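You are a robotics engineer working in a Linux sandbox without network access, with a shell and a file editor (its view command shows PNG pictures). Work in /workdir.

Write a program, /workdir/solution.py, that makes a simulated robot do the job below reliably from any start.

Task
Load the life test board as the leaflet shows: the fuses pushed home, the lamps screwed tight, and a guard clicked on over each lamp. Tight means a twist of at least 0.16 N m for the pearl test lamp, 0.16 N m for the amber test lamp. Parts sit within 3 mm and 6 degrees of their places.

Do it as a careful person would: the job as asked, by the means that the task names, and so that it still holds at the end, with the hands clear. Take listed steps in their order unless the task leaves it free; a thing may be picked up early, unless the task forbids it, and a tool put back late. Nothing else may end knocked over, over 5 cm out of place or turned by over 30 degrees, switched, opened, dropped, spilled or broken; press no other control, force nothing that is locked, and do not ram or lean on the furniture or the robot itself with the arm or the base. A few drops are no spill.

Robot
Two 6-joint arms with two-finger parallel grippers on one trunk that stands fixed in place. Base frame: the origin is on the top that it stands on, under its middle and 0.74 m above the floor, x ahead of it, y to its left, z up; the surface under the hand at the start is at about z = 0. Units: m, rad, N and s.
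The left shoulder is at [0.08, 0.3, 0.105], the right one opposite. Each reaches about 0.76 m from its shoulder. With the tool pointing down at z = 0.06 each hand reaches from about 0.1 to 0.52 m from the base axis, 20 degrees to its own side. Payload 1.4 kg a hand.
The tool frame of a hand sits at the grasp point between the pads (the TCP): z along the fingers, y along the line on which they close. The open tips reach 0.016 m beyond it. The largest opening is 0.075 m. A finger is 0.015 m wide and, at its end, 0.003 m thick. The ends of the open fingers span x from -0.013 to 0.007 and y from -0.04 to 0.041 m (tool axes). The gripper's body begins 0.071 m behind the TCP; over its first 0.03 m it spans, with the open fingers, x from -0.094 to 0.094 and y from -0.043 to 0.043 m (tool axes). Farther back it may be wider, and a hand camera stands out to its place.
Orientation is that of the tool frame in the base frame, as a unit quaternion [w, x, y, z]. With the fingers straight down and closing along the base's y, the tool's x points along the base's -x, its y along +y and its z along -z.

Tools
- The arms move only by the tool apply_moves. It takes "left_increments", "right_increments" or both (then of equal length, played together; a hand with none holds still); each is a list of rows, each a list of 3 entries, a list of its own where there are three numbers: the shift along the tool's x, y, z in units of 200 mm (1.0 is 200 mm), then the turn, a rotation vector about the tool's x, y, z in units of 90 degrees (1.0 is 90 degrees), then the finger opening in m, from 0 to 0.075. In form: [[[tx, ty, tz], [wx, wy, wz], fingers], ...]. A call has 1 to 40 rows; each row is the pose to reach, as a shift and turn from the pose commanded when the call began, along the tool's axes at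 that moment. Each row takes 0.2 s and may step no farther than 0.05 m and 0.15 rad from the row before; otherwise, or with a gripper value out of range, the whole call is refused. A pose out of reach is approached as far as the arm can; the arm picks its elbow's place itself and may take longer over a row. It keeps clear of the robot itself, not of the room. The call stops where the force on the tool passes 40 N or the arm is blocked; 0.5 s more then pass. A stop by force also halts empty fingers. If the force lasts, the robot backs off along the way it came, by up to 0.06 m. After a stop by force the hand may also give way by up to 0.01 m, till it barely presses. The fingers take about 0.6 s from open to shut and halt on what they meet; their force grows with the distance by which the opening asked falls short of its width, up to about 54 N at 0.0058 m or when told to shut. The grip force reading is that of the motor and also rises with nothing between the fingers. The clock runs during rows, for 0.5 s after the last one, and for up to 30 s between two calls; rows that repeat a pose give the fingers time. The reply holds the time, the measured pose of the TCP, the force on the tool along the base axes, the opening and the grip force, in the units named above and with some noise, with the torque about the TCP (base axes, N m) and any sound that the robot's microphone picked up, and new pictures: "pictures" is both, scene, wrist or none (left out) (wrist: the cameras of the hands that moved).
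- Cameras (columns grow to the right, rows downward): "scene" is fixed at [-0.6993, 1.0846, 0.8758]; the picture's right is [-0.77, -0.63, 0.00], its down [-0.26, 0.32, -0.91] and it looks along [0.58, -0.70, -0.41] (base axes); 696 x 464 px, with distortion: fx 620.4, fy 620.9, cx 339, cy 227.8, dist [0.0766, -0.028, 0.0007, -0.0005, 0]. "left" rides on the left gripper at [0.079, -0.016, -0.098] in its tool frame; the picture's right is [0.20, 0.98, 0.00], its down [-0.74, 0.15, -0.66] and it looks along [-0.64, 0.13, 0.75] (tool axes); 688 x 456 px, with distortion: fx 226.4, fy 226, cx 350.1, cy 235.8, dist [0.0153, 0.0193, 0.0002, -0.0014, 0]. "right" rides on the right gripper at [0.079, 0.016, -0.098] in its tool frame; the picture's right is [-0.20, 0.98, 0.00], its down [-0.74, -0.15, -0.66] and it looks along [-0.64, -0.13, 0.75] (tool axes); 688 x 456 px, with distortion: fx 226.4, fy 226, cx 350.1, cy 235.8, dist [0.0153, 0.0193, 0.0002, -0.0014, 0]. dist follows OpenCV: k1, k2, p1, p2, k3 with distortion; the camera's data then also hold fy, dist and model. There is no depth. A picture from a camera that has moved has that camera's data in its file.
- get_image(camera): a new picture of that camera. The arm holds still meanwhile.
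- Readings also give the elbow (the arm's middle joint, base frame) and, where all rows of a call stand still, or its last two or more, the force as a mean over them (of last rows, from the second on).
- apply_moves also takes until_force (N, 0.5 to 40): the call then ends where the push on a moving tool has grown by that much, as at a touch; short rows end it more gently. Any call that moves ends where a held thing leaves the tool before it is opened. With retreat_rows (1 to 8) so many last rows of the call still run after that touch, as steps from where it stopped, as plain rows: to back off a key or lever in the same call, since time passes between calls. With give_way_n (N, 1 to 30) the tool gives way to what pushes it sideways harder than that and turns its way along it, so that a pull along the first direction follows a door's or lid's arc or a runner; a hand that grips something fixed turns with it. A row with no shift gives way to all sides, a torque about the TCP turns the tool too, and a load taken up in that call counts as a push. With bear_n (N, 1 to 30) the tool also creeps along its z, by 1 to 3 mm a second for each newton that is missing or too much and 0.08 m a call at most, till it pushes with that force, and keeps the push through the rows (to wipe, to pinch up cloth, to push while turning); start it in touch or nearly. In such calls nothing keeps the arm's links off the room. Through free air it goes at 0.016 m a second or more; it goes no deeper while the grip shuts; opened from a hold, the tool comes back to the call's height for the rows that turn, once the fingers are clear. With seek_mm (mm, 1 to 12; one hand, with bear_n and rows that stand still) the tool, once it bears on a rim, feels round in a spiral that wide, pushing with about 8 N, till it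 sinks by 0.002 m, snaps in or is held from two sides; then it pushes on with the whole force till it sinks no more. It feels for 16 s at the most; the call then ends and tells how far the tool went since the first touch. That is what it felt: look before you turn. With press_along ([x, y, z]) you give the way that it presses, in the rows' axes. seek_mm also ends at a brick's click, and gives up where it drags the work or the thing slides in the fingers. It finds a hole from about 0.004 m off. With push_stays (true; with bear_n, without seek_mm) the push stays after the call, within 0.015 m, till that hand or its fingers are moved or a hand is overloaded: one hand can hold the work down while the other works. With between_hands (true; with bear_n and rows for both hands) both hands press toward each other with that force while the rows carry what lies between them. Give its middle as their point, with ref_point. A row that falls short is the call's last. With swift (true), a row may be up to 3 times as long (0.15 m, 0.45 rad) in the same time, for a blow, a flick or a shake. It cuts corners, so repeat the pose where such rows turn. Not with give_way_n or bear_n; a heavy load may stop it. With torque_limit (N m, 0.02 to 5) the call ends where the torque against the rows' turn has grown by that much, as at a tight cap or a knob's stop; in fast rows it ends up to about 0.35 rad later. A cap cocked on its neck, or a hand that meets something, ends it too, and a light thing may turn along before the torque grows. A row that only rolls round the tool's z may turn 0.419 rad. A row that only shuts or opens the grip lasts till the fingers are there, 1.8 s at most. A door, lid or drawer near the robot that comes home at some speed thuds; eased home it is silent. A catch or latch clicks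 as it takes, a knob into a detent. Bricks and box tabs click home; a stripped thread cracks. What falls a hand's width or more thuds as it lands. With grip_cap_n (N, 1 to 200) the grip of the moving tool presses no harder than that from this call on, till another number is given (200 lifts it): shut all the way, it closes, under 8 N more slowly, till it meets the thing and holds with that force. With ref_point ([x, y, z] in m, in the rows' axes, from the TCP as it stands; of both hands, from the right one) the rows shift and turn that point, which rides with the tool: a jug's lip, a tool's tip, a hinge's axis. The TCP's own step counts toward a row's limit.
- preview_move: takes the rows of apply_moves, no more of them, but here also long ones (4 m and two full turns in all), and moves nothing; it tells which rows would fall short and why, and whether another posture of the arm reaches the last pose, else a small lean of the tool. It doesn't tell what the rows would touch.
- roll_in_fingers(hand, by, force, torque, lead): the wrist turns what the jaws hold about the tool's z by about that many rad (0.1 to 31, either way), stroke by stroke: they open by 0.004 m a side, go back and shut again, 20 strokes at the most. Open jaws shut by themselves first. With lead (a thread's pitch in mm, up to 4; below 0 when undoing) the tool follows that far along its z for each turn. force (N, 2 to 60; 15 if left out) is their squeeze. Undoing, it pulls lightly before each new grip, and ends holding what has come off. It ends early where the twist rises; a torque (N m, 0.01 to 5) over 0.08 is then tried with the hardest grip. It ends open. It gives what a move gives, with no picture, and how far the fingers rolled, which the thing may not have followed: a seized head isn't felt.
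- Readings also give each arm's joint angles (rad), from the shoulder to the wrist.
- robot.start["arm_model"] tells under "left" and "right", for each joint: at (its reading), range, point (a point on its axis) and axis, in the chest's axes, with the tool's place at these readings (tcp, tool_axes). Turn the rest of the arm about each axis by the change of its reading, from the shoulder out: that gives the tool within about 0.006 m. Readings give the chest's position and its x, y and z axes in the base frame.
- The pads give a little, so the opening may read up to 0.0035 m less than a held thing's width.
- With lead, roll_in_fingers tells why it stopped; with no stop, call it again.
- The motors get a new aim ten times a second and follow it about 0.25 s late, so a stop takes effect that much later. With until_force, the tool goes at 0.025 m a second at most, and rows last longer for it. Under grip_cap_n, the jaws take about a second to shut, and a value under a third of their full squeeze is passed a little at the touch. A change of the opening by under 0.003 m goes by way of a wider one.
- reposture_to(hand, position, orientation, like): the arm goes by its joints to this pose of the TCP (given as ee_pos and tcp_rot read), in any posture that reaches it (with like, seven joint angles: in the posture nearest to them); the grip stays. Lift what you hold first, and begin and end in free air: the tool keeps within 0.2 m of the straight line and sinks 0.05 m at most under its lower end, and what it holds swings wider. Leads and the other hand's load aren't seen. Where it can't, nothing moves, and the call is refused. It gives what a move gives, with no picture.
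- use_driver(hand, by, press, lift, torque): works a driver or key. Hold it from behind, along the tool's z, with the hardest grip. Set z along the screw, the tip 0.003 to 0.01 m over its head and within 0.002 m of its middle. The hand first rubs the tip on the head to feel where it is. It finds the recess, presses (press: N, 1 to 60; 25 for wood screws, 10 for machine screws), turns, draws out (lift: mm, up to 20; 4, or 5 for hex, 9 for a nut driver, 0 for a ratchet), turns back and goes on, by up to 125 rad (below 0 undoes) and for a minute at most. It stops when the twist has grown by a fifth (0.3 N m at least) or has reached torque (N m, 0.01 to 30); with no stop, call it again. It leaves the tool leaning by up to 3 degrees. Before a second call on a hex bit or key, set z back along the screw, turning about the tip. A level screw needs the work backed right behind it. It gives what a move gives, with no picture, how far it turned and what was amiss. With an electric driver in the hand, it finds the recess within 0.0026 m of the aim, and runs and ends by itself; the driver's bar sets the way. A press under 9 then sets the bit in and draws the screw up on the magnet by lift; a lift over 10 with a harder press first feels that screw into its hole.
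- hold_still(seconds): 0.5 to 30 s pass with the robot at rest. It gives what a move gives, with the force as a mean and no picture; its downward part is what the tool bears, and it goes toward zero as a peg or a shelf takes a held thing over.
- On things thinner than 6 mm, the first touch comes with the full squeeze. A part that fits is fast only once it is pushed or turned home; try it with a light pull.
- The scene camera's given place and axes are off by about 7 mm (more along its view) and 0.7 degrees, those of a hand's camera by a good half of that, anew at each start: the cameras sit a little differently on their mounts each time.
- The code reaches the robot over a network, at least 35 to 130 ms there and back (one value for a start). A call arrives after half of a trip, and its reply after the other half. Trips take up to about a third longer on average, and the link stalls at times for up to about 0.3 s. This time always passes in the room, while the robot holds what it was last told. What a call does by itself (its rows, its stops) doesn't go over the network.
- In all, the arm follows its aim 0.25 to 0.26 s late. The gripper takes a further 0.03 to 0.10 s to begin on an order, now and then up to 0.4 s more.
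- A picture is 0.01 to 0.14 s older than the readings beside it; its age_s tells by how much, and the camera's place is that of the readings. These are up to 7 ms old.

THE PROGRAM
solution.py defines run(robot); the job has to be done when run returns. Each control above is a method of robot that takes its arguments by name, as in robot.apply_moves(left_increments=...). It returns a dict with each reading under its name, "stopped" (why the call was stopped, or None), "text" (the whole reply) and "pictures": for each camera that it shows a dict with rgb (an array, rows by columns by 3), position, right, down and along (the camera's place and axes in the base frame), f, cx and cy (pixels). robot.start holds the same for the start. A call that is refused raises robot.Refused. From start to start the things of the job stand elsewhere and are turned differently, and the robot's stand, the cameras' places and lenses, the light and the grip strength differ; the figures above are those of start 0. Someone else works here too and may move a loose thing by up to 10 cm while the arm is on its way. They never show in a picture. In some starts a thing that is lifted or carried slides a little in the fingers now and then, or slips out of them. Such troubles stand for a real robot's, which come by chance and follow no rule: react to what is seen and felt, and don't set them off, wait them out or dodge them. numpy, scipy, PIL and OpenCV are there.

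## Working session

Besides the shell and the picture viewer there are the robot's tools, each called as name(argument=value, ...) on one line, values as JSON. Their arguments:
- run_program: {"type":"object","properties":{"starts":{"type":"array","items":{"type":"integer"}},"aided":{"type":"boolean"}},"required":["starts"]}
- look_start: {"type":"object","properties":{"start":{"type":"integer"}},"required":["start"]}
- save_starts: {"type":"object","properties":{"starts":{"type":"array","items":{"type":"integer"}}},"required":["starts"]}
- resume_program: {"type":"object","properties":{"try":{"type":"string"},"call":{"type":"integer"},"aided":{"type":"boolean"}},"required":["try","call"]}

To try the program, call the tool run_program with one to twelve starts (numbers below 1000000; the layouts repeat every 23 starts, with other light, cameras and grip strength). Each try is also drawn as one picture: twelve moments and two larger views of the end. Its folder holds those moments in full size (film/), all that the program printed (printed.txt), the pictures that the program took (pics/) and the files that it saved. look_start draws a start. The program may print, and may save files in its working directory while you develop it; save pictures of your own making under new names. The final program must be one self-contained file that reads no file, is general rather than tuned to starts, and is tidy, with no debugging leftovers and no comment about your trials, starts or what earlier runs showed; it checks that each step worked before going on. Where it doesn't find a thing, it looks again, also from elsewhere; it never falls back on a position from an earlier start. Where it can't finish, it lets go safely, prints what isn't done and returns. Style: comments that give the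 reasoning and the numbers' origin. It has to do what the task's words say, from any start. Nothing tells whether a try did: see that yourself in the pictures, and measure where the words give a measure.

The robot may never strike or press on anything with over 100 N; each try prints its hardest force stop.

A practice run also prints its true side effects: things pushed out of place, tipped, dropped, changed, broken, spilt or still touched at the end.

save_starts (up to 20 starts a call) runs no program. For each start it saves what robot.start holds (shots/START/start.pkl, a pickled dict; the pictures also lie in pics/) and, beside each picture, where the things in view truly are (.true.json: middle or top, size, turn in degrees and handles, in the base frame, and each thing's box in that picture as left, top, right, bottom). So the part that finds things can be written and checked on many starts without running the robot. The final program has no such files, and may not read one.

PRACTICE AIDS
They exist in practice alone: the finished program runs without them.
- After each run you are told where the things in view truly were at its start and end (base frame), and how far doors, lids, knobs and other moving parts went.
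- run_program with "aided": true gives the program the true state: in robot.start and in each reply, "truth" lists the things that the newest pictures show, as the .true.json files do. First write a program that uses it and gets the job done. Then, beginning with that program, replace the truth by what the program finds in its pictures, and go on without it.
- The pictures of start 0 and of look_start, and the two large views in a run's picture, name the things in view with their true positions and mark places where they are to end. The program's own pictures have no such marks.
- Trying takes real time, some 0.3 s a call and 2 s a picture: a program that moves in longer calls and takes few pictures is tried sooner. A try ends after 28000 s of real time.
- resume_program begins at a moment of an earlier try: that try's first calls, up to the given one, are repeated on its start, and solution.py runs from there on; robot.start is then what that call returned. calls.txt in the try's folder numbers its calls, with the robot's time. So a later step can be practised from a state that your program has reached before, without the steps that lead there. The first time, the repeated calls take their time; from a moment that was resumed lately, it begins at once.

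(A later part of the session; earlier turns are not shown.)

```bash
cd /workdir && sed -n 450,840p solution.py
```

```text
DOWN = turn("y", np.pi)    # fingers straight down, closing along y, the camera on the robot's side
FALLEN_RISE = 0.025        # the lift that frees a part which lies on its side


class Part:
    """Each kind of part states:

    name, and COLOURS at stations 1 to 5 as the leaflet shows them;
    REST_Z, the height of its foot where it is laid out, and FREE_RISE, the lift that frees it there;
    RANGE, how far it may stand from the middle of its fellows, even after being moved by 0.1 m;
    RACK, the height and half sides of the piece of strip or block in which it stands there;
    SEAT, its foot's x and z on the board, and SEAT_RISE, the lift that frees it there;
    GRIP_Z, the height at which it is held, and NIP or FALLEN_NIPS, the tool's x and z of that point;
    YAWS and TILTS of the tool about that point, and BALLS (z, radius) that enclose it in the hand;
    FEWEST_POINTS of its outline that a picture has to show, and their LEAST_SHARE of those in view;
    LYING, the height of that point and the tilt of its axis when it has fallen over;
    BLOB, the radius of the patch of colour round that point.
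    """

    YAWS = np.arange(-180, 180, 15) * DEG
    FALLEN_TILTS = np.r_[0, 12, 24, np.kron([-1, 1], [36, 44, 52, 58, 70, 80, 90])] * DEG
    ROUND = True       # so that it may stand turned any way
    SNAPS = True       # it clicks home under PUSH (N), and is not screwed in
    SQUEEZE = 25       # N: ample for a part's weight and a lamp's twist, and gentle on glass
    WOBBLE = 0.02      # rad that it may lean towards a pad
    LEAST_SHARE = 0.55
    LEAST_AGREEMENT = 0.48     # of a stray part with close views; chance outlines agree by up to 0.4

    def __init__(self, colour, T):
        self.colour, self.pose = colour, T
        self.rise = self.FREE_RISE
        self.station = None      # the station that it stands on
        self.done = False
        self.waiting = False     # set down on the way to its station
        self.quality = 0.0       # of the sighting that gave its pose
        self.evidence = 0.0      # of all sightings

    def __str__(self):
        return f"{self.colour} {self.name}"

    @property
    def grip_point(self):
        return apply(self.pose, self.GRIP_Z * UP)

    @property
    def fallen(self):
        return self.pose is not None and tilt_of(self.pose) > DEG

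    def lying(self):
        """Its poses at rest on its side, with the grip point over the origin."""
        return [shift(0, 0, self.LYING[0]) @ turn("y", self.LYING[1]) @ shift(0, 0, -self.GRIP_Z)]

    def grasp(self, yaw, tilt=0, nip=None):
        """The tool's pose in the part's frame."""
        x, z = nip or self.NIP
        return shift(0, 0, self.GRIP_Z) @ turn("z", yaw) @ turn("y", -tilt) @ DOWN @ shift(-x, 0, -z)

    def grasps(self):
        """All its grasps, in rows that run through the YAWS, and how unsure each is.

        A fallen part lies so low that only the very tips get at it, and in a corner only off its middle.
        """
        tilts, nips = (self.FALLEN_TILTS, self.FALLEN_NIPS) if self.fallen else (self.TILTS, [self.NIP])
        tilt, x, z = np.array([(tilt, *nip) for tilt in tilts for nip in nips]).T[..., None]
        unsure = (tilt / 0.6) ** 2 + np.hypot(x - x[0], z - z[0]) / 0.001
        return self.grasp(self.YAWS, tilt, (x, z)), np.tile(unsure, len(self.YAWS))

    def fit(self, picture, T, spread, reaches, hidden=None, bare=False):
        """Fit the part near the pose T; spread is that of its grip point and its turn, in base axes."""
        camera, centre = inv(picture.pose), apply(T, self.GRIP_Z * UP)
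        return Fit(picture, lambda eye: self.edges(eye, bare), lambda x: camera @ about(centre, twist(x)) @ T,
                   spread, reaches, hidden=hidden)

    def fit_views(self, pictures, T, reaches):
        """Fit the part to several pictures at once; gives how well it agrees (0 to 1) and its pose."""
        wide = spread_of(0.01, 0.3)
        for reach in reaches:
            fits = [self.fit(picture, T, wide, [reach], bare=True) for picture in pictures]
            x = np.linalg.solve(np.linalg.inv(wide) + sum(fit.information for fit in fits),
                                sum(np.linalg.solve(fit.covariance, fit.x) for fit in fits))
            T = about(apply(T, self.GRIP_Z * UP), twist(x)) @ T
        bonus, T = self.by_marks(pictures, T)
        if min(T[2, 3], apply(T, self.GRIP_Z * UP)[2] - min(self.LYING[0], self.BLOB)) < -0.006:
            return 0.0, T     # it would reach into the bench
        fits = [self.fit(picture, T, spread_of(0.001, 0.01), [2], bare=True) for picture in pictures]
        coloured = np.mean([self.coloured(picture, fit.pose, fit.edges) for picture, fit in zip(pictures, fits)])
        return np.mean([fit.matched.mean() for fit in fits]) * (min(1, coloured / 0.6) + bonus), T

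    def by_marks(self, pictures, T):
        """What other marks than the outline add to the agreement, and the pose that they speak for."""
        return 0.0, T

    def centred(self, pictures, point):
        """The middle of the body near a point that has the part's colour in all the pictures."""
        grid = point + self.BLOB / 4 * np.mgrid[-12:13, -12:13, -12:13].reshape(3, -1).T
        votes = np.mean([is_colour(picture.sample(picture.project(grid)), self.colour) for picture in pictures], 0)
        for _ in range(6):
            weights = (votes ** 8 * (grid[:, 2] > 0) + 1e-4) * np.exp(-0.5 * (norm(grid - point) / self.BLOB) ** 2)
            point = weights @ grid / weights.sum()
        return point

    def search(self, pictures, point):
        """The same for a part that lies any way round with its grip point near that point."""
        around = np.vstack([np.eye(3), -np.eye(3)])
        views = sorted((picture for picture in pictures if apply(inv(picture.pose), point)[2] > 0.05
                        and picture.free(picture.project(point + 0.02 * around)).all()),
                       key=lambda picture: norm(picture.pose[:3, 3] - point))[:3]
        if len(views) < 2:
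            return 0.0, None

        def best_from(starts):
            rough = sorted((self.fit_views(views[:2], T, (9, 5)) for T in starts), key=lambda fit: -fit[0])
            return max((self.fit_views(views, T, (6, 4, 3, 2)) for _, T in rough[:7]), key=lambda fit: fit[0])

        headings, rolls = (range(0, 360, 15), (0,)) if self.ROUND else (range(0, 360, 30), (0, 90))
        # Nearly upright, leaning, lying, head down, and propped up with its foot on the mat or the board.
        propped = np.arccos(np.clip((point[2] - self.LYING[0] - np.array([0, BOARD_TOP])) / self.GRIP_Z, -1, 1))
        tilts = (0.15, 0.7, self.LYING[1], 2.1, *propped)
        angles = [(0, 0, 0), *product(headings, tilts, rolls)]
        turns = np.array([turn("z", heading * DEG) @ turn("y", tilt) @ turn("z", roll * DEG)
                          for heading, tilt, roll in angles]) @ shift(0, 0, -self.GRIP_Z)
        _, best = max((best_from(shift(*at) @ turns) for at in (point, self.centred(views, point))),
                      key=lambda fit: fit[0])
        return best_from([best, *shift(*0.009 * around.T) @ best])     # it may have caught on an inner edge

    def upright(self, T):
        """The pose of a standing part that has its grip point where T has it."""
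        return shift(*apply(T, self.GRIP_Z * UP) - self.GRIP_Z * UP) @ turn("z", 0 if self.ROUND else yaw_of(T))

    def cover(self, picture, mask, T):
        """Mark in a mask what the part hides at the pose T."""
        local = inv(picture.pose) @ T
        picture.cover(mask, apply(local, self.edges(inv(local)[:3, 3], True)[:, :3]), 2)

    def coloured(self, picture, local, edges):
        """The share of the part's colour within these edges, at a pose in the camera's frame."""
        return is_colour(picture.sample(picture.pixels(apply(local, self.within(edges)))), self.colour).mean()

    def is_shown(self, picture, fit):
        """Whether a fit is this part: most of its outline is there, and its colour within."""
        return (fit.count >= self.FEWEST_POINTS and fit.share >= Part.LEAST_SHARE
                and self.coloured(picture, fit.pose, fit.edges[fit.visible]) > 0.4)

    def is_gone(self, picture):
        """Whether a picture shows the part's place well, and next to none of its colour there."""
        local = inv(picture.pose) @ self.pose
        points = apply(local, self.within(self.edges(inv(local)[:3, 3], False)))
        within = picture.pixels(points)
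        if norm(local[:3, 3]) > 0.35 or points[:, 2].min() < 0.02 or picture.free(within).mean() < 0.5:
            return False
        return is_colour(picture.sample(within[picture.free(within)]), self.colour).mean() < 0.1

    def within(self, edges):
        """Points well inside the outline."""
        return (edges[:, :3] + self.GRIP_Z * UP) / 2


class Fuse(Part):
    name, COLOURS = "fuse", ("red", "blue", "red", "red", "blue")
    REST_Z, FREE_RISE, RANGE, RACK = 0.005, 0.020, 0.22, (0.0125, 0.015, 0.025)
    SEAT, SEAT_RISE = (BASE_X, BASE_TOP - 0.012), 0.015      # its pins are 12 mm long
    GRIP_Z, NIP, FALLEN_NIPS = 0.027, (-0.002, 0.007), list(product((0, 0.006, -0.006), (0.015, 0.022)))
    FALLEN_TILTS = np.r_[Part.FALLEN_TILTS, np.kron([-DEG, DEG], [100, 112, 126, 135, 144, 160, 180])]
    YAWS, TILTS = np.array([0, 90, -90, 180]) * DEG, np.array([0, 10, 20, 30, 40, -10, -20]) * DEG
    BALLS = ((0.009, 0.011), (0.024, 0.017))
    FEWEST_POINTS, ROUND, WOBBLE = 14, False, 0.006
    PUSH, SQUEEZE = 18, 40       # the pads' friction has to bear the push
    LYING, BLOB = (0.007, 90 * DEG), 0.012

    def width(self, grasp):
        return np.where(np.abs(grasp[..., 1, 1]) > 0.7, 0.030, 0.014)

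    def opening(self, grasp):
        """Lengthwise, the fingers have to go down the 18 mm gaps between the fuses."""
        return self.width(grasp) + 0.006 if self.fallen else np.maximum(self.width(grasp) + 0.011, 0.032)

    def lying(self):
        """On a broad side, a narrow side or its head."""
        sides = shift(0, 0, np.array([0, 0.008, 0.008, 0])) @ super().lying()[0] @ turn("z", self.YAWS)
        return [*sides, shift(0, 0, 0.0368) @ DOWN]

    def grasps(self):
        """The last 3 mm of the pads have to lie well within the body."""
        grasps, unsure = super().grasps()
        on_body = (np.abs(apply(grasps, [0, 0, 0.013]) - 0.0246 * UP) < [0.0045, 0.012, 0.009]).all(-1)
        return grasps, np.where(on_body, unsure, np.inf)

    def by_marks(self, pictures, T):
        """Its body looks the same upside down, and much the same at a slant; the brass of the pins tells."""
        pins, over = list(product([0], (PIN_Y, -PIN_Y), (0.002, 0.005, 0.008))), T @ about(0.0246 * UP, DOWN)
        brass = [np.mean([is_colour(picture.sample(picture.project(apply(way, pins))), "amber")
                          for picture in pictures]) for way in (T, over)]
        return 0.3 * max(brass), over if brass[1] > brass[0] + 0.3 else T

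    def solids(self):
        return [solid(self.pose, 0, 0.036, 0.007, 0.015)]

    def edges(self, eye, bare):
        """The body is a box with rounded edges; a face seen at under 12 degrees only mirrors the mat."""
        colour, rounding = REDDISH if self.colour == "red" else BLUISH, 0.0016
        centre, half, axes = 0.0246 * UP, np.array([0.0067, 0.0148, 0.0122]) - rounding, np.eye(3)
        edges = []
        for i, count in enumerate((4, 7, 6)):
            for s, t in ((1, 1), (1, -1), (-1, 1), (-1, -1)):
                a, b = s * axes[i - 1], t * axes[i - 2]
                points = centre + (a + b + np.linspace(-0.8, 0.8, count)[:, None] * axes[i]) * half
                edges.append(crease_edge(eye, points, axes[i], a, b, colour, grazing=0.2))
        edges = np.vstack(edges)
        normal = unit(np.cross(edges[:, 3:6], eye - edges[:, :3]))
        edges[:, 6:9] = normal * np.sign((normal * edges[:, 6:9]).sum(1))[:, None]
        edges[:, :3] += rounding * edges[:, 6:9]
        return np.vstack([edges, self.pin_edges(eye)]) if bare else edges

    @staticmethod
    def pin_edges(eye):
        """The flanks of the brass pins, as far as they are neither behind the body nor in front of it."""
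        edges = np.vstack([cone_edge(eye - [0, y, 0], (0.002, 0.001), (0.002, 0.011), [1, 0, -1], 3) + y * np.eye(12)[1]
                           for y in (PIN_Y, -PIN_Y)])
        sight = eye - edges[:, :3]
        at_body = edges[:, :2] + sight[:, :2] * (0.0124 - edges[:, 2:3]) / (sight[:, 2:] + 1e-9)
        return edges[(np.abs(at_body) > [0.009, 0.017]).any(1)]

    def within(self, edges):
        """Near the body's outline, for the top bears white lettering."""
        return (edges[:, :3] - 0.002 * edges[:, 6:9])[edges[:, 2] > 0.011]

    @classmethod
    def guesses(cls, picture, cell=0.003):
        places, rgb, seen = top_view(picture, cls.REST_Z + 0.025, cell)
        for colour in ("red", "blue"):
            score = cv2.GaussianBlur((seen & is_colour(rgb, colour)).astype(np.float32), None, 0.009 / cell)
            for _, i, j in peaks(score, 7, 9, 0.3):
                at = shift(*places[i, j, :2], cls.REST_Z)
                yield colour, [at @ turn("z", yaw * DEG) for yaw in (0, 25, -25, 55, -55, 90)]


class Lamp(Part):
    name, COLOURS = "lamp", ("pearl", "amber", "pearl", "pearl", "amber")
    REST_Z, FREE_RISE, RANGE, RACK = 0.005, 0.026, 0.25, (0.018, 0.05, 0.05)
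    SEAT, SEAT_RISE = (HOLDER_X, HOLDER_TOP - 0.0173), 0.021    # where it meets the thread
    GRIP_Z, NIP, FALLEN_NIPS = 0.064, (-0.002, 0.002), [(-0.001, 0.010), (-0.001, 0.013)]     # the bulb's middle
    THREAD, LEAD = 0.009, 0.0036 / (2 * np.pi)                 # how far it screws in, and per rad
    TILTS = np.arange(0, 41, 8) * DEG
    BALLS = ((0.011, 0.014), (0.035, 0.016), (0.064, 0.0245))
    FEWEST_POINTS, SNAPS = 18, False
    LYING, BLOB = (0.024, 79 * DEG), 0.022

    def width(self, grasp):
        return 0.049

    def opening(self, grasp):
        return 0.056 if self.fallen else 0.068

    def solids(self):
        return [solid(self.pose, 0.012, 0.05, radius=0.015), solid(self.pose, 0.06, 0.064, radius=0.0245)]

    def edges(self, eye, bare):
        """Glass and metal are lighter or darker than what lies behind them, as the light falls."""
        centre, radius = self.GRIP_Z * UP, 0.0241
        neck = ((0.0129, 0.008), (0.0129, 0.028), (0.0152, 0.038), (0.0202, 0.050))[0 if bare else 2:]
        edges = [cone_edge(eye, low, high, ANY_STEP, 4) for low, high in zip(neck, neck[1:])]
        if bare:
            edges.append(rim_edge(eye, 0.0127, 0.0078, -1, 1, ANY_STEP, 24))
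        edges = np.vstack(edges)
        behind_bulb = norm(np.cross(unit(edges[:, :3] - eye), centre - eye)) < radius
        bulb = ball_edge(eye, centre, radius, ANY_STEP, 40)
        return np.vstack([edges[~behind_bulb], bulb[bulb[:, 8] > -0.45]])

    @classmethod
    def guesses(cls, picture, cell=0.004):
        places, rgb, seen = top_view(picture, cls.REST_Z + cls.GRIP_Z, cell)
        for colour in ("pearl", "amber"):
            mask = (seen & is_colour(rgb, colour)).astype(np.float32)
            score = cv2.GaussianBlur(mask, None, 0.012 / cell) - 0.7 * cv2.GaussianBlur(mask, None, 0.035 / cell)
            for _, i, j in peaks(score, 14, 10, 0.33):
                at = shift(*places[i, j, :2], cls.REST_Z)
                away = unit(places[i, j] - picture.pose[:3, 3]) * [1, 1, 0]
                yield colour, [shift(*s * away) @ at for s in (0, 0.02, -0.02)]


class Guard(Part):
    name, COLOURS = "guard", ("black",) * 5
    REST_Z, FREE_RISE, RANGE, RACK = 0.0, 0.010, 0.40, None
    SEAT, SEAT_RISE = (HOLDER_X, BOARD_TOP), 0.093      # its ring has to pass the bulb's top
    GRIP_Z, NIP = 0.108, (0.0015, 0.012)                # the fingertips hold the knob, clear of its flange
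    FALLEN_NIPS = [NIP]
    TILTS = np.array([0, 10, 18, 24, 30, 36, 42]) * DEG
    BALLS = ((0.016, 0.033), (0.045, 0.031), (0.072, 0.030))
    FALLEN_TILTS = Part.FALLEN_TILTS[Part.FALLEN_TILTS >= 0]     # else the fingers' flare meets the flange
    FEWEST_POINTS, LEAST_SHARE, LEAST_AGREEMENT = 30, 0.45, 0.35     # wires and lamp hide some of the ring
    PUSH = 10
    LYING, BLOB = (0.025, 94 * DEG), 0.010

    def __str__(self):
        return self.name

    def width(self, grasp):
        return np.where(grasp[..., 2, 3] > 0.08, 0.018, 0.057)

    def opening(self, grasp):
        return np.minimum(self.width(grasp) + (0.012 if self.fallen else 0.026), WIDE_OPEN)

    def grasps(self):
        """A fallen one can also be taken round its cage, at the hoop."""
        grasps, unsure = super().grasps()
        if self.fallen:
            tilts = np.kron([-DEG, DEG], [30, 38, 46, 54, 62, 75, 90, 105, 120, 135])[:, None]
            grasps = np.vstack([grasps, shift(0, 0, 0.046 - self.GRIP_Z) @ self.grasp(self.YAWS, tilts, (0, 0.005))])
            unsure = np.vstack([unsure, np.tile((tilts / 0.6) ** 2, len(self.YAWS))])
        return grasps, unsure

    def solids(self):
        return [solid(self.pose, 0.01, 0.07, radius=0.030), solid(self.pose, 0.09, 0.105, radius=0.012)]

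    def edges(self, eye, bare):
        """Only the black ring and knob count; the wires mirror the mat.

        Lit from above they are as bright as the mat in the shade, but less green.
        """
        colour = [0.3, -1.0, 0.0]
        rims = ((0.0291, 0, -1, 1, 32), (0.0291, 0.0112, 1, 1, 32),          # the ring's outside
                (0.0261, 0, -1, -1, 24), (0.0261, 0.0112, 1, -1, 24),        # its inside
                (0.0118, 0.0942, -1, 1, 20), (0.0088, 0.1136, 1, 1, 20))     # the knob's flange and top
        return np.vstack([rim_edge(eye, radius, z, up, out, colour, count) for radius, z, up, out, count in rims]
                         + [cone_edge(eye, (0.0291, 0), (0.0291, 0.0112), colour, 2),
                            cone_edge(eye, (0.0088, 0.105), (0.0088, 0.1136), colour, 3)])

    def cover(self, picture, mask, T):
        """A cage hides next to nothing."""

    def within(self, edges):
        on_ring = edges[:, 2:3] < 0.05
        return np.where(on_ring, unit(edges[:, :3] * [1, 1, 0]) * 0.0276 + 0.0056 * UP, 0.103 * UP)

    @classmethod
    def guesses(cls, picture, cell=0.003):
        places, rgb, seen = top_view(picture, 0.006, cell)
        radius = norm(np.moveaxis(np.mgrid[-16:17, -16:17], 0, -1)) * cell
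        ring, around = np.abs(radius - 0.028) < 0.004, (radius < 0.018) | (np.abs(radius - 0.043) < 0.005)
        black = (seen & is_colour(rgb, "black")).astype(np.float32)
        score = cv2.filter2D(black, -1, ring / ring.sum() - around / around.sum())
        for _, i, j in peaks(score, 10, 12, 0.2):
            yield "black", [shift(*places[i, j, :2], cls.REST_Z)]


KINDS = (Fuse, Lamp, Guard)    # in the leaflet's order


def find_parts(picture, kind):
    """The parts of a kind that a picture shows standing as they were laid out."""
    found = []
    for colour, guesses in kind.guesses(picture):
        part, fits = kind(colour, None), []
        for guess in guesses:
            fits.append(part.fit(picture, guess, [0.015, 0.015, 0.0015, 0.01, 0.01, 0.4], (9, 6, 4, 3, 2)))
            if fits[-1].share > 0.85:
                break
        fit = max(fits, key=lambda f: f.score)
        if part.is_shown(picture, fit):
            part.pose = part.upright(picture.pose @ fit.pose)
            part.evidence = fit.share ** 2 * fit.count / len(fit.edges)
            part.quality = part.evidence / norm(fit.pose[:3, 3]) ** 2
            found.append(part)
    return found


def colour_map(pictures, colour, z, cell):
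    """How far the pictures, the near ones above all, agree on a colour at each place of a level."""
    total, weights = 0, 10      # as if one more picture, from 0.3 m, showed nothing
    for picture in pictures:
        places, rgb, seen = top_view(picture, z, cell)
        weight = seen / (norm(places - picture.pose[:3, 3]) ** 2 + 0.01)
        total, weights = total + weight * is_colour(rgb, colour), weights + weight
    return total / weights


def new_patches(pictures, earlier, kind, colour, cell=0.005):
    """The points at which a patch of a part's colour has turned up since the earlier pictures."""
    levels = np.arange(kind.LYING[0], kind.GRIP_Z + 0.045, kind.BLOB)
    gain = np.array([cv2.GaussianBlur(colour_map(pictures, colour, z, cell) - colour_map(earlier, colour, z, cell),
                                      None, kind.BLOB / 2 / cell) for z in levels])
    places = top_view(pictures[0], 0, cell)[0]
    return [places[i, j] + levels[gain[:, i, j].argmax()] * UP for _, i, j in peaks(gain.max(0), 16, 9, 0.25)]


# ---------------------------------------------------------------- the arms

JOINTS = [0, 1, 3, 4, 5, 6]          # the third of the seven readings is no joint
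WIDE_OPEN = 0.075

# The hand cameras as built, in the tool frame, and how far (in their own axes) they may sit off.
```

```bash
cd /workdir && sed -n 840,1280p solution.py
```

```text
# The hand cameras as built, in the tool frame, and how far (in their own axes) they may sit off.
MOUNT = {"left": pose(rot([-0.6012, -0.4864, 1.3032]), [0.0785, -0.0162, -0.0983]),
         "right": pose(rot([-0.5165, -0.6306, 1.6895]), [0.0785, 0.0162, -0.0983])}
MOUNT_SPREAD = np.array([0.0025, 0.0025, 0.0045, 0.0045, 0.0045, 0.0045])

# Outlines of the right hand's fingers as its camera sees them, measured in pictures at several
# openings; the left hand is its mirror image. Each is: the finger's side, the way out along y,
# and corners in mm in the tool frame, y counted from the pad.
FINGER_OUTLINES = (
    (-1, -1, [[6.4, -2.8, 12.3], [6.5, -7.0, -12.1], [6.6, -15.3, -32.1], [6.4, -22.5, -49.0],
              [1.8, -27.5, -65.0]]),
    (1, 1, [[6.1, 3.5, 13.6], [6.4, 7.9, -12.2], [6.5, 19.4, -39.8], [6.3, 25.6, -54.3],
            [6.2, 25.6, -60.2]]),
    (-1, 1, [[5.0, 0.0, 15.4], [-4.4, 0.3, 15.2], [-17.8, 0.2, 0.9], [-47.7, -1.7, -32.9]]),
    (1, -1, [[5.0, 0.7, 16.0], [-4.6, 0.5, 15.6], [-17.3, 0.5, 1.1], [-58.8, 3.3, -44.8]]))
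FINGER_TIPS = {-1: [6.0, -1.0, 15.3], 1: [6.4, 1.3, 14.5]}
# A finger as a convex body (mm, y outward from the pad): a wedge that flares away from the camera.
FINGER_BODY = np.array([[6.5, 0, 16], [6.5, 3, 16], [-5, 0, 16], [-5, 3, 16], [-18, 0, 1], [6.5, 26, -54],
                        [6.5, 26, -71], [6.5, 0, -71], [-82, 0, -71], [-82, 15, -71]]) / 1000

# Friction lets each joint come to rest this far behind its aim, give or take 0.004 (rad, measured
# from moves in free air), and by a share of that after a short nudge.
SLACK = np.array([0.006, 0.0135, 0.0155, 0.012, 0.0095, 0.012])
NUDGE_SHARE = np.array([1, 1, 0.6, 0.85, 1, 0.85])
# The joints' stiffness in N m / rad, from how far they give when the tool presses.
STIFFNESS = np.array([80.0, 80.0, 80.0, 10.0, 10.0, 10.0])


def finger_edges(hand, opening):
    edges = []
    for side, out, corners in FINGER_OUTLINES:
        # A pad's far edge shows only while the camera looks onto that pad.
        if out != side and (opening < 0.01 or opening / 2 - side * MOUNT["right"][1, 3] < 0.008):
            continue
        corners = np.array(corners) / 1000 + [0, side * opening / 2, 0]
        edges += [line_edge(a, b, [0, out, 0], DARK, 5, 0.15) for a, b in zip(corners, corners[1:])]
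    for side, tip in FINGER_TIPS.items():
        place = np.array(tip) / 1000 + [0, side * opening / 2, 0]
        edges.append(np.tile(np.r_[place, 0, 1, 0, 0.7, 0, 0.7, DARK], (3, 1)))
    edges = np.vstack(edges)
    if hand == "left":
        edges[:, [1, 4, 7]] *= -1
    return edges


class Chain:
    """Kinematics of one arm, sized by the robot's own model of it. All of it takes stacks.

    The joint angles used here are: the azimuth of the arm's plane, three bends in that plane (the
    first from the vertical), the swing of the tool out of the plane, and its roll.
    """

    def __init__(self, start, hand):
        model = start["arm_model"][hand]
        chest = pose(nearest_rotation(np.array(start["chest axes"]).T), start["chest position"])
        points = apply(chest, np.array(model["point"])[JOINTS])
        axes = unit(np.array(model["axis"])[JOINTS]) @ chest[:3, :3].T
        tool = chest @ pose(nearest_rotation(np.array(model["tool_axes"]).T), model["tcp"])
        wrist = points[5] + axes[5] * ((points[4] - points[5]) @ axes[5])   # where the last two axes meet
        self.foot = points[0] * [1, 1, 0]
        self.shoulder = np.array([norm((points[1] - points[0])[:2]), points[1, 2]])
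        self.lengths = norm(np.diff([points[1], points[2], points[3], wrist], axis=0))
        self.wrist = apply(inv(tool), wrist)
        q = self.solve(tool)
        signs = np.sign((self.rates(q)[3:].T * axes).sum(1))
        travel = (np.array(model["range"]).T - model["at"])[:, JOINTS]
        self.low, self.high = np.sort(q + signs * travel, axis=0)
        self.low[2] = max(self.low[2], 0.4)    # a nearly straight elbow steers badly

    def corners(self, q):
        """Shoulder, elbow, the forearm's end and the wrist."""
        bends = np.cumsum(q[..., 1:4], -1)
        links = self.lengths[:, None] * np.stack([np.sin(bends), np.cos(bends)], -1)
        flat = self.shoulder + np.cumsum(np.insert(links, 0, 0, -2), -2)
        out, up = flat[..., 0], flat[..., 1]
        return self.foot + np.stack([out * np.cos(q[..., :1]), out * np.sin(q[..., :1]), up], -1)

    def forward(self, q):
        T = turn("z", q[..., 0]) @ turn("y", q[..., 1:4].sum(-1)) @ turn("x", q[..., 4]) @ turn("z", q[..., 5])
        T[..., :3, 3] = self.corners(q)[..., 3, :] - T[..., :3, :3] @ self.wrist
        return T

    def solve(self, T):
        """Joint angles for a pose, whatever their ranges; beyond reach the elbow comes out straight."""
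        x, y, z = np.moveaxis(apply(T, self.wrist) - self.foot, -1, 0)
        azimuth = np.arctan2(y, x)
        T = turn("z", -azimuth) @ T
        pitch = np.arctan2(T[..., 0, 2], T[..., 2, 2]) % (2 * np.pi)
        T = turn("y", -pitch) @ T
        upper, fore, last = self.lengths
        out = np.hypot(x, y) - last * np.sin(pitch) - self.shoulder[0]
        up = z - last * np.cos(pitch) - self.shoulder[1]
        elbow = np.arccos(np.clip((out ** 2 + up ** 2 - upper ** 2 - fore ** 2) / (2 * upper * fore), -1, 1))
        shoulder = np.arctan2(out, up) - np.arctan2(fore * np.sin(elbow), upper + fore * np.cos(elbow))
        return np.stack([azimuth, shoulder, elbow, pitch - shoulder - elbow,
                         np.arctan2(-T[..., 1, 2], T[..., 2, 2]), np.arctan2(-T[..., 0, 1], T[..., 0, 0])], -1)

    def rates(self, q, point=(0, 0, 0)):
        """How a point of the tool shifts, and the tool turns, with each joint."""
        T, plane = self.forward(q), turn("z", q[0]) @ turn("y", q[1:4].sum())
        points = np.vstack([self.foot, self.corners(q)[[0, 1, 2, 3, 3]]])
        axes = np.array([UP] + [plane[:3, 1]] * 3 + [plane[:3, 0], T[:3, 2]])
        return np.vstack([np.cross(axes, apply(T, point) - points).T, axes.T])

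    def margin(self, q, joints=slice(6)):
        """How far (rad) the joints are from their ends, and the wrist from the base's axis (0.1 per cm)."""
        wrist_out = norm((self.corners(q)[..., 3, :] - self.foot)[..., :2])
        return np.minimum(np.minimum(q - self.low, self.high - q)[..., joints].min(-1), 10 * (wrist_out - 0.05))


class Calibration:
    """Kalman filter for where tool and camera truly are, given the motors' readings.

    The state holds, six numbers each: the joints' zero errors, their play, the error of the arm's
    base, that of the camera's mount, and a rest that holds only nearby (flex and load).
    Poses count in the frame in which the board was first seen, hence the wide spread of the base.
    """

    ZERO, PLAY, BASE, CAMERA, LOCAL = (slice(6 * i, 6 * i + 6) for i in range(5))
    LOCAL_SPREAD = np.array([0.0006] * 3 + [0.003] * 3)

    def __init__(self, chain, hand):
        self.chain, self.hand = chain, hand
        self.x = np.zeros(30)
        self.covariance = np.diag(np.r_[0.02, 0.02, 0.03, 0.04, 0.04, 0.05, [0.004] * 6,
                                        0.015, 0.015, 0.005, 0.012, 0.012, 0.05,
                                        MOUNT_SPREAD, self.LOCAL_SPREAD] ** 2)
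        self.finger_views = self.board_views = 0

    def base(self, x=None):
        return about(self.chain.foot, twist((self.x if x is None else x)[self.BASE]))

    def tool(self, q, heading=0.0, x=None):
        """heading: the way in which each joint turned last, from -1 to 1."""
        x = self.x if x is None else x
        return self.base(x) @ self.chain.forward(q + x[self.ZERO] + x[self.PLAY] * heading) @ twist(x[self.LOCAL])

    def joints(self, tool, heading=0.0):
        x = self.x
        true = self.chain.solve(inv(self.base()) @ tool @ inv(twist(x[self.LOCAL])))
        return true - x[self.ZERO] - x[self.PLAY] * heading

    def mount(self, x=None):
        return MOUNT[self.hand] @ twist((self.x if x is None else x)[self.CAMERA])

    def forget_local(self, turned):
        """The local rest fades as the joints turn on (rad)."""
        kept = np.ones(30)
        kept[self.LOCAL] = fade = np.exp(-0.05 - turned / 0.5)
        self.x = self.x * kept
        self.covariance = self.covariance * np.outer(kept, kept)
        self.covariance[self.LOCAL, self.LOCAL] += np.diag((1 - fade ** 2) * self.LOCAL_SPREAD ** 2)

    def learn(self, place, fit_with):
        """Update from a model whose pose in the camera's frame is place(state).

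        fit_with(place, spread) fits that model and gives the fit, or None if it is no good.
        """
        expected = place(self.x)
        _, H = jacobian(lambda x: difference(place(x), expected), self.x)
        fit = fit_with(lambda d: moved(expected, d), 4 * H @ self.covariance @ H.T)
        if fit is None:
            return None
        # The errors of neighbouring edge points go together, so a fit counts as 40 points at most.
        information = fit.information * min(1, 40 / fit.count)
        prior, x = np.linalg.inv(self.covariance), self.x
        for _ in range(2):
            d, H = jacobian(lambda v: difference(place(v), expected), x)
            covariance = np.linalg.inv(prior + H.T @ information @ H)
            x = x + covariance @ (H.T @ information @ (fit.x - d) - prior @ (x - self.x))
        self.x, self.covariance = x, (covariance + covariance.T) / 2
        return fit


class Mishap(Exception):
    """A step did not work out; the job tidies up and tries again."""


class Arm:
    """Moves one hand to true poses and takes its pictures."""

    def __init__(self, robot, hand, readings):
        self.robot, self.hand, self.readings = robot, hand, readings
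        self.side = 1 if hand == "left" else -1
        self.chain = Chain(readings, hand)
        self.calibration = Calibration(self.chain, hand)
        self.q = self.read_joints()
        self.aim = self.q                # what the motors are told
        self.aim_doubt = None            # the covariance of its error, as shift and turn of the tool
        self.heading = np.zeros(6)
        self.fingers = WIDE_OPEN         # the opening asked for
        self.held = self.hold = None     # the part in the hand, and its pose in the tool frame
        self.taken = None                # that pose when it was gripped, or when it last slid
        self.shunned = []                # postures that gave trouble, each with a cost
        self.clicks = 0                  # how often something was heard to snap in

    # -- readings

    def read_joints(self):
        """Joint angles from the tool's reading, which is finer than their own."""
        w, x, y, z = self.readings[self.hand + "_tcp_rot"]
        rotation = Rotation.from_quat([x, y, z, w]).as_matrix()
        return self.chain.solve(pose(rotation, self.readings[self.hand + "_ee_pos"]))

    @property
    def opening(self):
        return self.readings[self.hand + "_grip_width"]

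    @property
    def force(self):
        return np.array(self.readings[self.hand + "_ft_force"], float)

    @property
    def torque(self):
        return np.array(self.readings[self.hand + "_torque"], float)

    @property
    def twist(self):
        """The torque against a clockwise roll of the hand."""
        return -self.torque @ self.chain.forward(self.q)[:3, 2]

    @property
    def tool(self):
        return self.calibration.tool(self.q, self.heading)

    @property
    def foot(self):
        return apply(self.calibration.base(), self.chain.foot)

    def lag(self, q):
        """The joints' slack in a posture: the shoulder's friction grows with the reach."""
        reach = norm((self.chain.corners(q)[3] - self.chain.foot)[:2])
        return SLACK * [1, 0.45 + 2.2 * reach, 1, 1, 1, 1]

    def call(self, control, **arguments):
        try:
            reply = getattr(self.robot, control)(**arguments)
        except self.robot.Refused as refusal:
            raise Mishap(f"{control} was refused: {refusal}") from refusal
        self.readings.update(reply)
        self.clicks += any(word in str(reply.get("heard")) for word in ("snap", "click"))
        q = self.read_joints()
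        self.heading = np.clip(self.heading + (q - self.q) / 0.006, -1, 1)
        self.calibration.forget_local(np.abs(q - self.q).max())
        self.q = q
        return reply

    def picture(self):
        picture = Picture(self.call("get_image", camera=self.hand)["pictures"][self.hand])
        picture.q, picture.heading, picture.opening = self.q, self.heading, self.opening
        self.orient(picture)
        return picture

    def orient(self, picture):
        """Give one of this arm's pictures its pose and gripper mask by the newest calibration."""
        mount = self.calibration.mount()
        picture.pose = self.calibration.tool(picture.q, picture.heading) @ mount
        near, far = ((FINGER_BODY + [0, picture.opening / 2, 0]) * [1, side, 1] for side in (-self.side, self.side))
        body = [[x, y, z] for x in (-0.09, 0.008) for y in (-0.07, 0.07) for z in (-0.062, -0.11)]
        picture.hidden[:] = picture.hidden_between[:] = 0
        for points in (near, far, body):
            picture.cover(picture.hidden, apply(inv(mount), points))
        # The camera sits 16 mm to one side; only a finger as near the middle hides what is between them.
        if picture.opening < 0.036:
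            picture.cover(picture.hidden_between, apply(inv(mount), near), 2)

    # -- reach

    def joints(self, tools):
        return self.calibration.joints(tools, self.heading)

    def joints_leaning(self, tools, anchor=(0, 0, 0), most=24 * DEG):
        """Joint angles for poses, each leant outward about a point of the tool as little as will do.

        High up or far out, the wrist cannot bend enough to hold the fingers straight down.
        """
        centres = shift(*np.moveaxis(apply(tools, anchor), -1, 0))
        x, y, _ = np.moveaxis(apply(tools, self.chain.wrist) - self.foot, -1, 0)
        pivots = centres @ turn("z", np.arctan2(y, x))
        leans = turn("y", -np.arange(0, most + 1e-6, 1.5 * DEG))
        q = self.joints(pivots[..., None, :, :] @ leans @ (np.linalg.inv(pivots) @ tools)[..., None, :, :])
        least = np.minimum(self.chain.margin(q, slice(1, 4)), 0.03).argmax(-1)
        return np.take_along_axis(q, least[..., None, None], -2)[..., 0, :]

    # -- moves

    def relax(self):
        """Set the aim to where the arm is. Rows count from the aim, which no reading tells."""
        self.aim = np.clip(self.q, self.chain.low + 0.01, self.chain.high - 0.01)
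        T = self.chain.forward(self.aim)
        x, y, z, w = Rotation.from_matrix(T[:3, :3]).as_quat().tolist()
        try:
            self.call("reposture_to", hand=self.hand, position=T[:3, 3].tolist(), orientation=[w, x, y, z],
                      like=self.readings[self.hand + "_joint angles"])
            self.aim_doubt = spread_of(0.001, 0.003)
        except Mishap:
            self.aim_doubt = spread_of(0.006, 0.03)

    def learn_aim(self, run, share=1.0):
        """Joints that have just run freely (rad) lag by their slack, and so tell where the aim truly is.

        The robot's aim strays from the sum of the rows by some millimetres, which is a lot for a
        nearly straight elbow. This is the update of a Kalman filter for that error.
        """
        used = np.abs(run) > 0.007
        to_joints = np.linalg.inv(self.chain.rates(self.aim))
        H = to_joints[used]
        S = H @ self.aim_doubt @ H.T + 0.004 ** 2 * np.eye(len(H))
        gain, limit = self.aim_doubt @ H.T @ np.linalg.inv(S), 3 * np.sqrt(np.diag(S))
        miss = (self.q + share * np.sign(run) * self.lag(self.q) - self.aim)[used]
        self.aim = self.aim + to_joints @ gain @ np.clip(miss, -limit, limit)
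        self.aim_doubt = self.aim_doubt - gain @ H @ self.aim_doubt

    def rows(self, aims):
        aims = np.clip(aims, self.chain.low + 0.002, self.chain.high - 0.002)
        steps = inv(self.chain.forward(self.aim)) @ self.chain.forward(aims)
        rows = [[(T[:3, 3] / 0.2).tolist(), (rotvec(T) / (np.pi / 2)).tolist(), self.fingers] for T in steps]
        return aims[-1], {self.hand + "_increments": rows}

    def admits(self, postures):
        """Whether the robot, which keeps clear of itself by rules of its own, takes these postures.

        They are tried a little more folded, as they are when the joints are led past their friction.
        The way there is taken half stretched, so that the arm does not get stuck before.
        """
        postures = np.array(postures) + [0, 0.02, 0.04, 0.02, 0, 0]
        corners = [self.aim, *(np.r_[q[0], 0.3, 1.3, 1.3, 0, q[5]] for q in (self.aim, postures[0])), postures[0]]
        way = np.vstack([np.linspace(a, b, 4)[1:] for a, b in zip(corners, corners[1:])])[:-1]
        reply = self.call("preview_move", **self.rows(np.vstack([way, postures]))[1])
        short = re.search(r"fall short: row ([\d, ]+)\(.*would meet", reply["text"])
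        return not short or max(map(int, short[1].split(","))) <= len(way)

    def send(self, aims, fingers=None, **options):
        """Play joint aims as rows; gives the last reply."""
        if fingers is not None:
            self.fingers = float(np.clip(fingers, 0, WIDE_OPEN))
        aim, rows = self.rows(aims[:40])
        reply = self.call("apply_moves", **rows, **options)
        self.aim_doubt = self.aim_doubt + spread_of(0.0002 + 0.001 * norm((aim - self.aim)[:3]), 0.0004)
        self.aim = aim
        if reply["stopped"] or "out of reach" in reply["text"]:
            self.relax()
        if reply["stopped"] and "torque grew" not in reply["stopped"]:
            raise Mishap(f"the {self.hand} arm was {reply['stopped']}")
        if reply["stopped"] or len(aims) <= 40:
            return reply
        return self.send(self.divide(self.aim, aims[40], 0.04) + list(aims[41:]), **options)

    def divide(self, a, b, pace):
        """Steps from joint angles a to b of at most pace (m), and within a row's limit of 0.15 rad."""
        speed = np.array([self.chain.rates(q) @ (b - a) for q in np.linspace(a, b, 5)])
        count = max(1, int(np.ceil(max(norm(speed[:, :3]).max() / pace, norm(speed[:, 3:]).max() / 0.14))))
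        return list(np.linspace(a, b, count + 1)[1:])

    def follow(self, path, pace=0.04, pause=0, free=True, **options):
        """Run through joint angles, leading each joint by its lag, with pause rows at each.

        free: the move ends touching nothing, so that it shows how far the joints lag.
        """
        aims, q, lead = [self.aim], self.q, np.clip(self.aim - self.q, -self.lag(self.q), self.lag(self.q))
        run = np.zeros(6)      # how far each joint has turned since it last reversed
        for goal in path:
            run = np.where((goal - q) * run < 0, 0, run) + goal - q
            lead = np.clip(lead + 10 * (goal - q), -self.lag(goal), self.lag(goal))
            aims += self.divide(aims[-1], goal + lead, pace) + [goal + lead] * pause
            q = goal
        reply = self.send(aims[1:] + aims[-1:] * 2, **options)
        if free and "out of reach" not in reply["text"]:
            self.learn_aim(run)
        return reply

    def line_to(self, goal, step=0.01):
        """Joint angles along a straight line of the tool."""
        start = self.tool
        d = difference(goal, start)
        count = int(max(norm(d[:3]) / step, norm(d[3:]) / 0.12)) + 1
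        path = self.joints(np.array([moved(start, d * (i + 1) / count) for i in range(count)]))
        if self.chain.margin(path).min() < -0.03:
            raise Mishap("a pose is out of reach")
        return path

    def move(self, goal, pace=0.01, **options):
        return self.follow(self.line_to(goal, pace), pace=1.5 * pace, **options)

    def settle(self, goal, point=(0, 0, 0), tolerance=0.0006, height=0.4):
        """Nudge the joints till a point of the tool is where it would be at the goal.

        A joint that has to reverse ends less surely than one that goes on, and one that stays
        put adds no error at all. So the set of joints with the least expected error is moved.
        The tolerance grows with each nudge, for any of them may overshoot.
        """
        weight = np.array([1, 1, height, 0.025, 0.025, 0.02])    # a degree counts as 0.4 mm
        sets = [np.array([i >> j & 1 for j in range(6)], bool) for i in range(1, 64)]
        stuck = np.zeros(6)      # further lead for the joints that have not followed
        for nudges in range(11):
            error = weight * difference(goal @ shift(*point), self.tool @ shift(*point))
            if norm(error) < min(tolerance * 1.17 ** nudges, 0.003):
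                return
            blocked = (nudges >= 3 and norm(error) > 0.008) or (nudges and "leant on" in self.readings["text"])
            if blocked or nudges == 10 or norm(self.force) > 18:     # N; the joints' friction shows as up to 15
                self.relax()
                raise Mishap(f"the {self.hand} hand does not get to its place")
            J = weight[:, None] * self.chain.rates(self.q, point)
            lead, best = self.aim - self.q, None
            for used in sets:
                step = np.zeros(6)
                step[used] = np.linalg.lstsq(J[:, used], error, rcond=None)[0]
                step = used * (np.clip(self.q + step, self.chain.low + SLACK, self.chain.high - SLACK) - self.q)
                doubt = used * (np.where(step * self.heading > 0, 0.0015, 0.003) + 0.15 * np.abs(step))
                cost = ((error - J @ step) ** 2).sum() + ((J * doubt) ** 2).sum()
                if best is None or cost < best[0]:
                    best = cost, used, step
            _, used, step = best
            # The joints that are to stay are eased off a little.
            q, stuck = self.q, stuck * (stuck * step > 0)
            ahead = NUDGE_SHARE * np.sign(step) * self.lag(q) + stuck
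            aims = self.divide(self.aim, q + np.where(used, step + ahead, 0.6 * lead), 0.02)
            if "out of reach" not in self.send(aims + aims[-1:] * 3)["text"]:
                self.learn_aim(self.q - q, NUDGE_SHARE)
            stuck = (stuck + 0.003 * np.sign(step)) * ((self.q - q) * step < 0.4 * step ** 2)

    def press(self, force, point):
        """Press straight down through a point of the tool with about that force (N), then ease off."""
        give = self.chain.rates(self.q, point)[:3].T @ (-force * UP) / STIFFNESS
        there, back = self.divide(self.aim, self.aim + give, 0.006), self.divide(self.aim + give, self.aim, 0.015)
        return self.send(there + there[-1:] * 3 + back)

    def ease(self):
        """Take the lead off the joints, so that they don't drag on what the fingers meet."""
        self.send(self.divide(self.aim, self.q, 0.02))

    def grip(self, opening, **options):
        """Move the fingers, and wait till they are there or stand still."""
        self.ease()
        for _ in range(4):
            before = self.opening
            self.send([self.aim], opening, **options)
            if min(abs(self.opening - opening) / 4, abs(self.opening - before)) < 0.0005:
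                break
```

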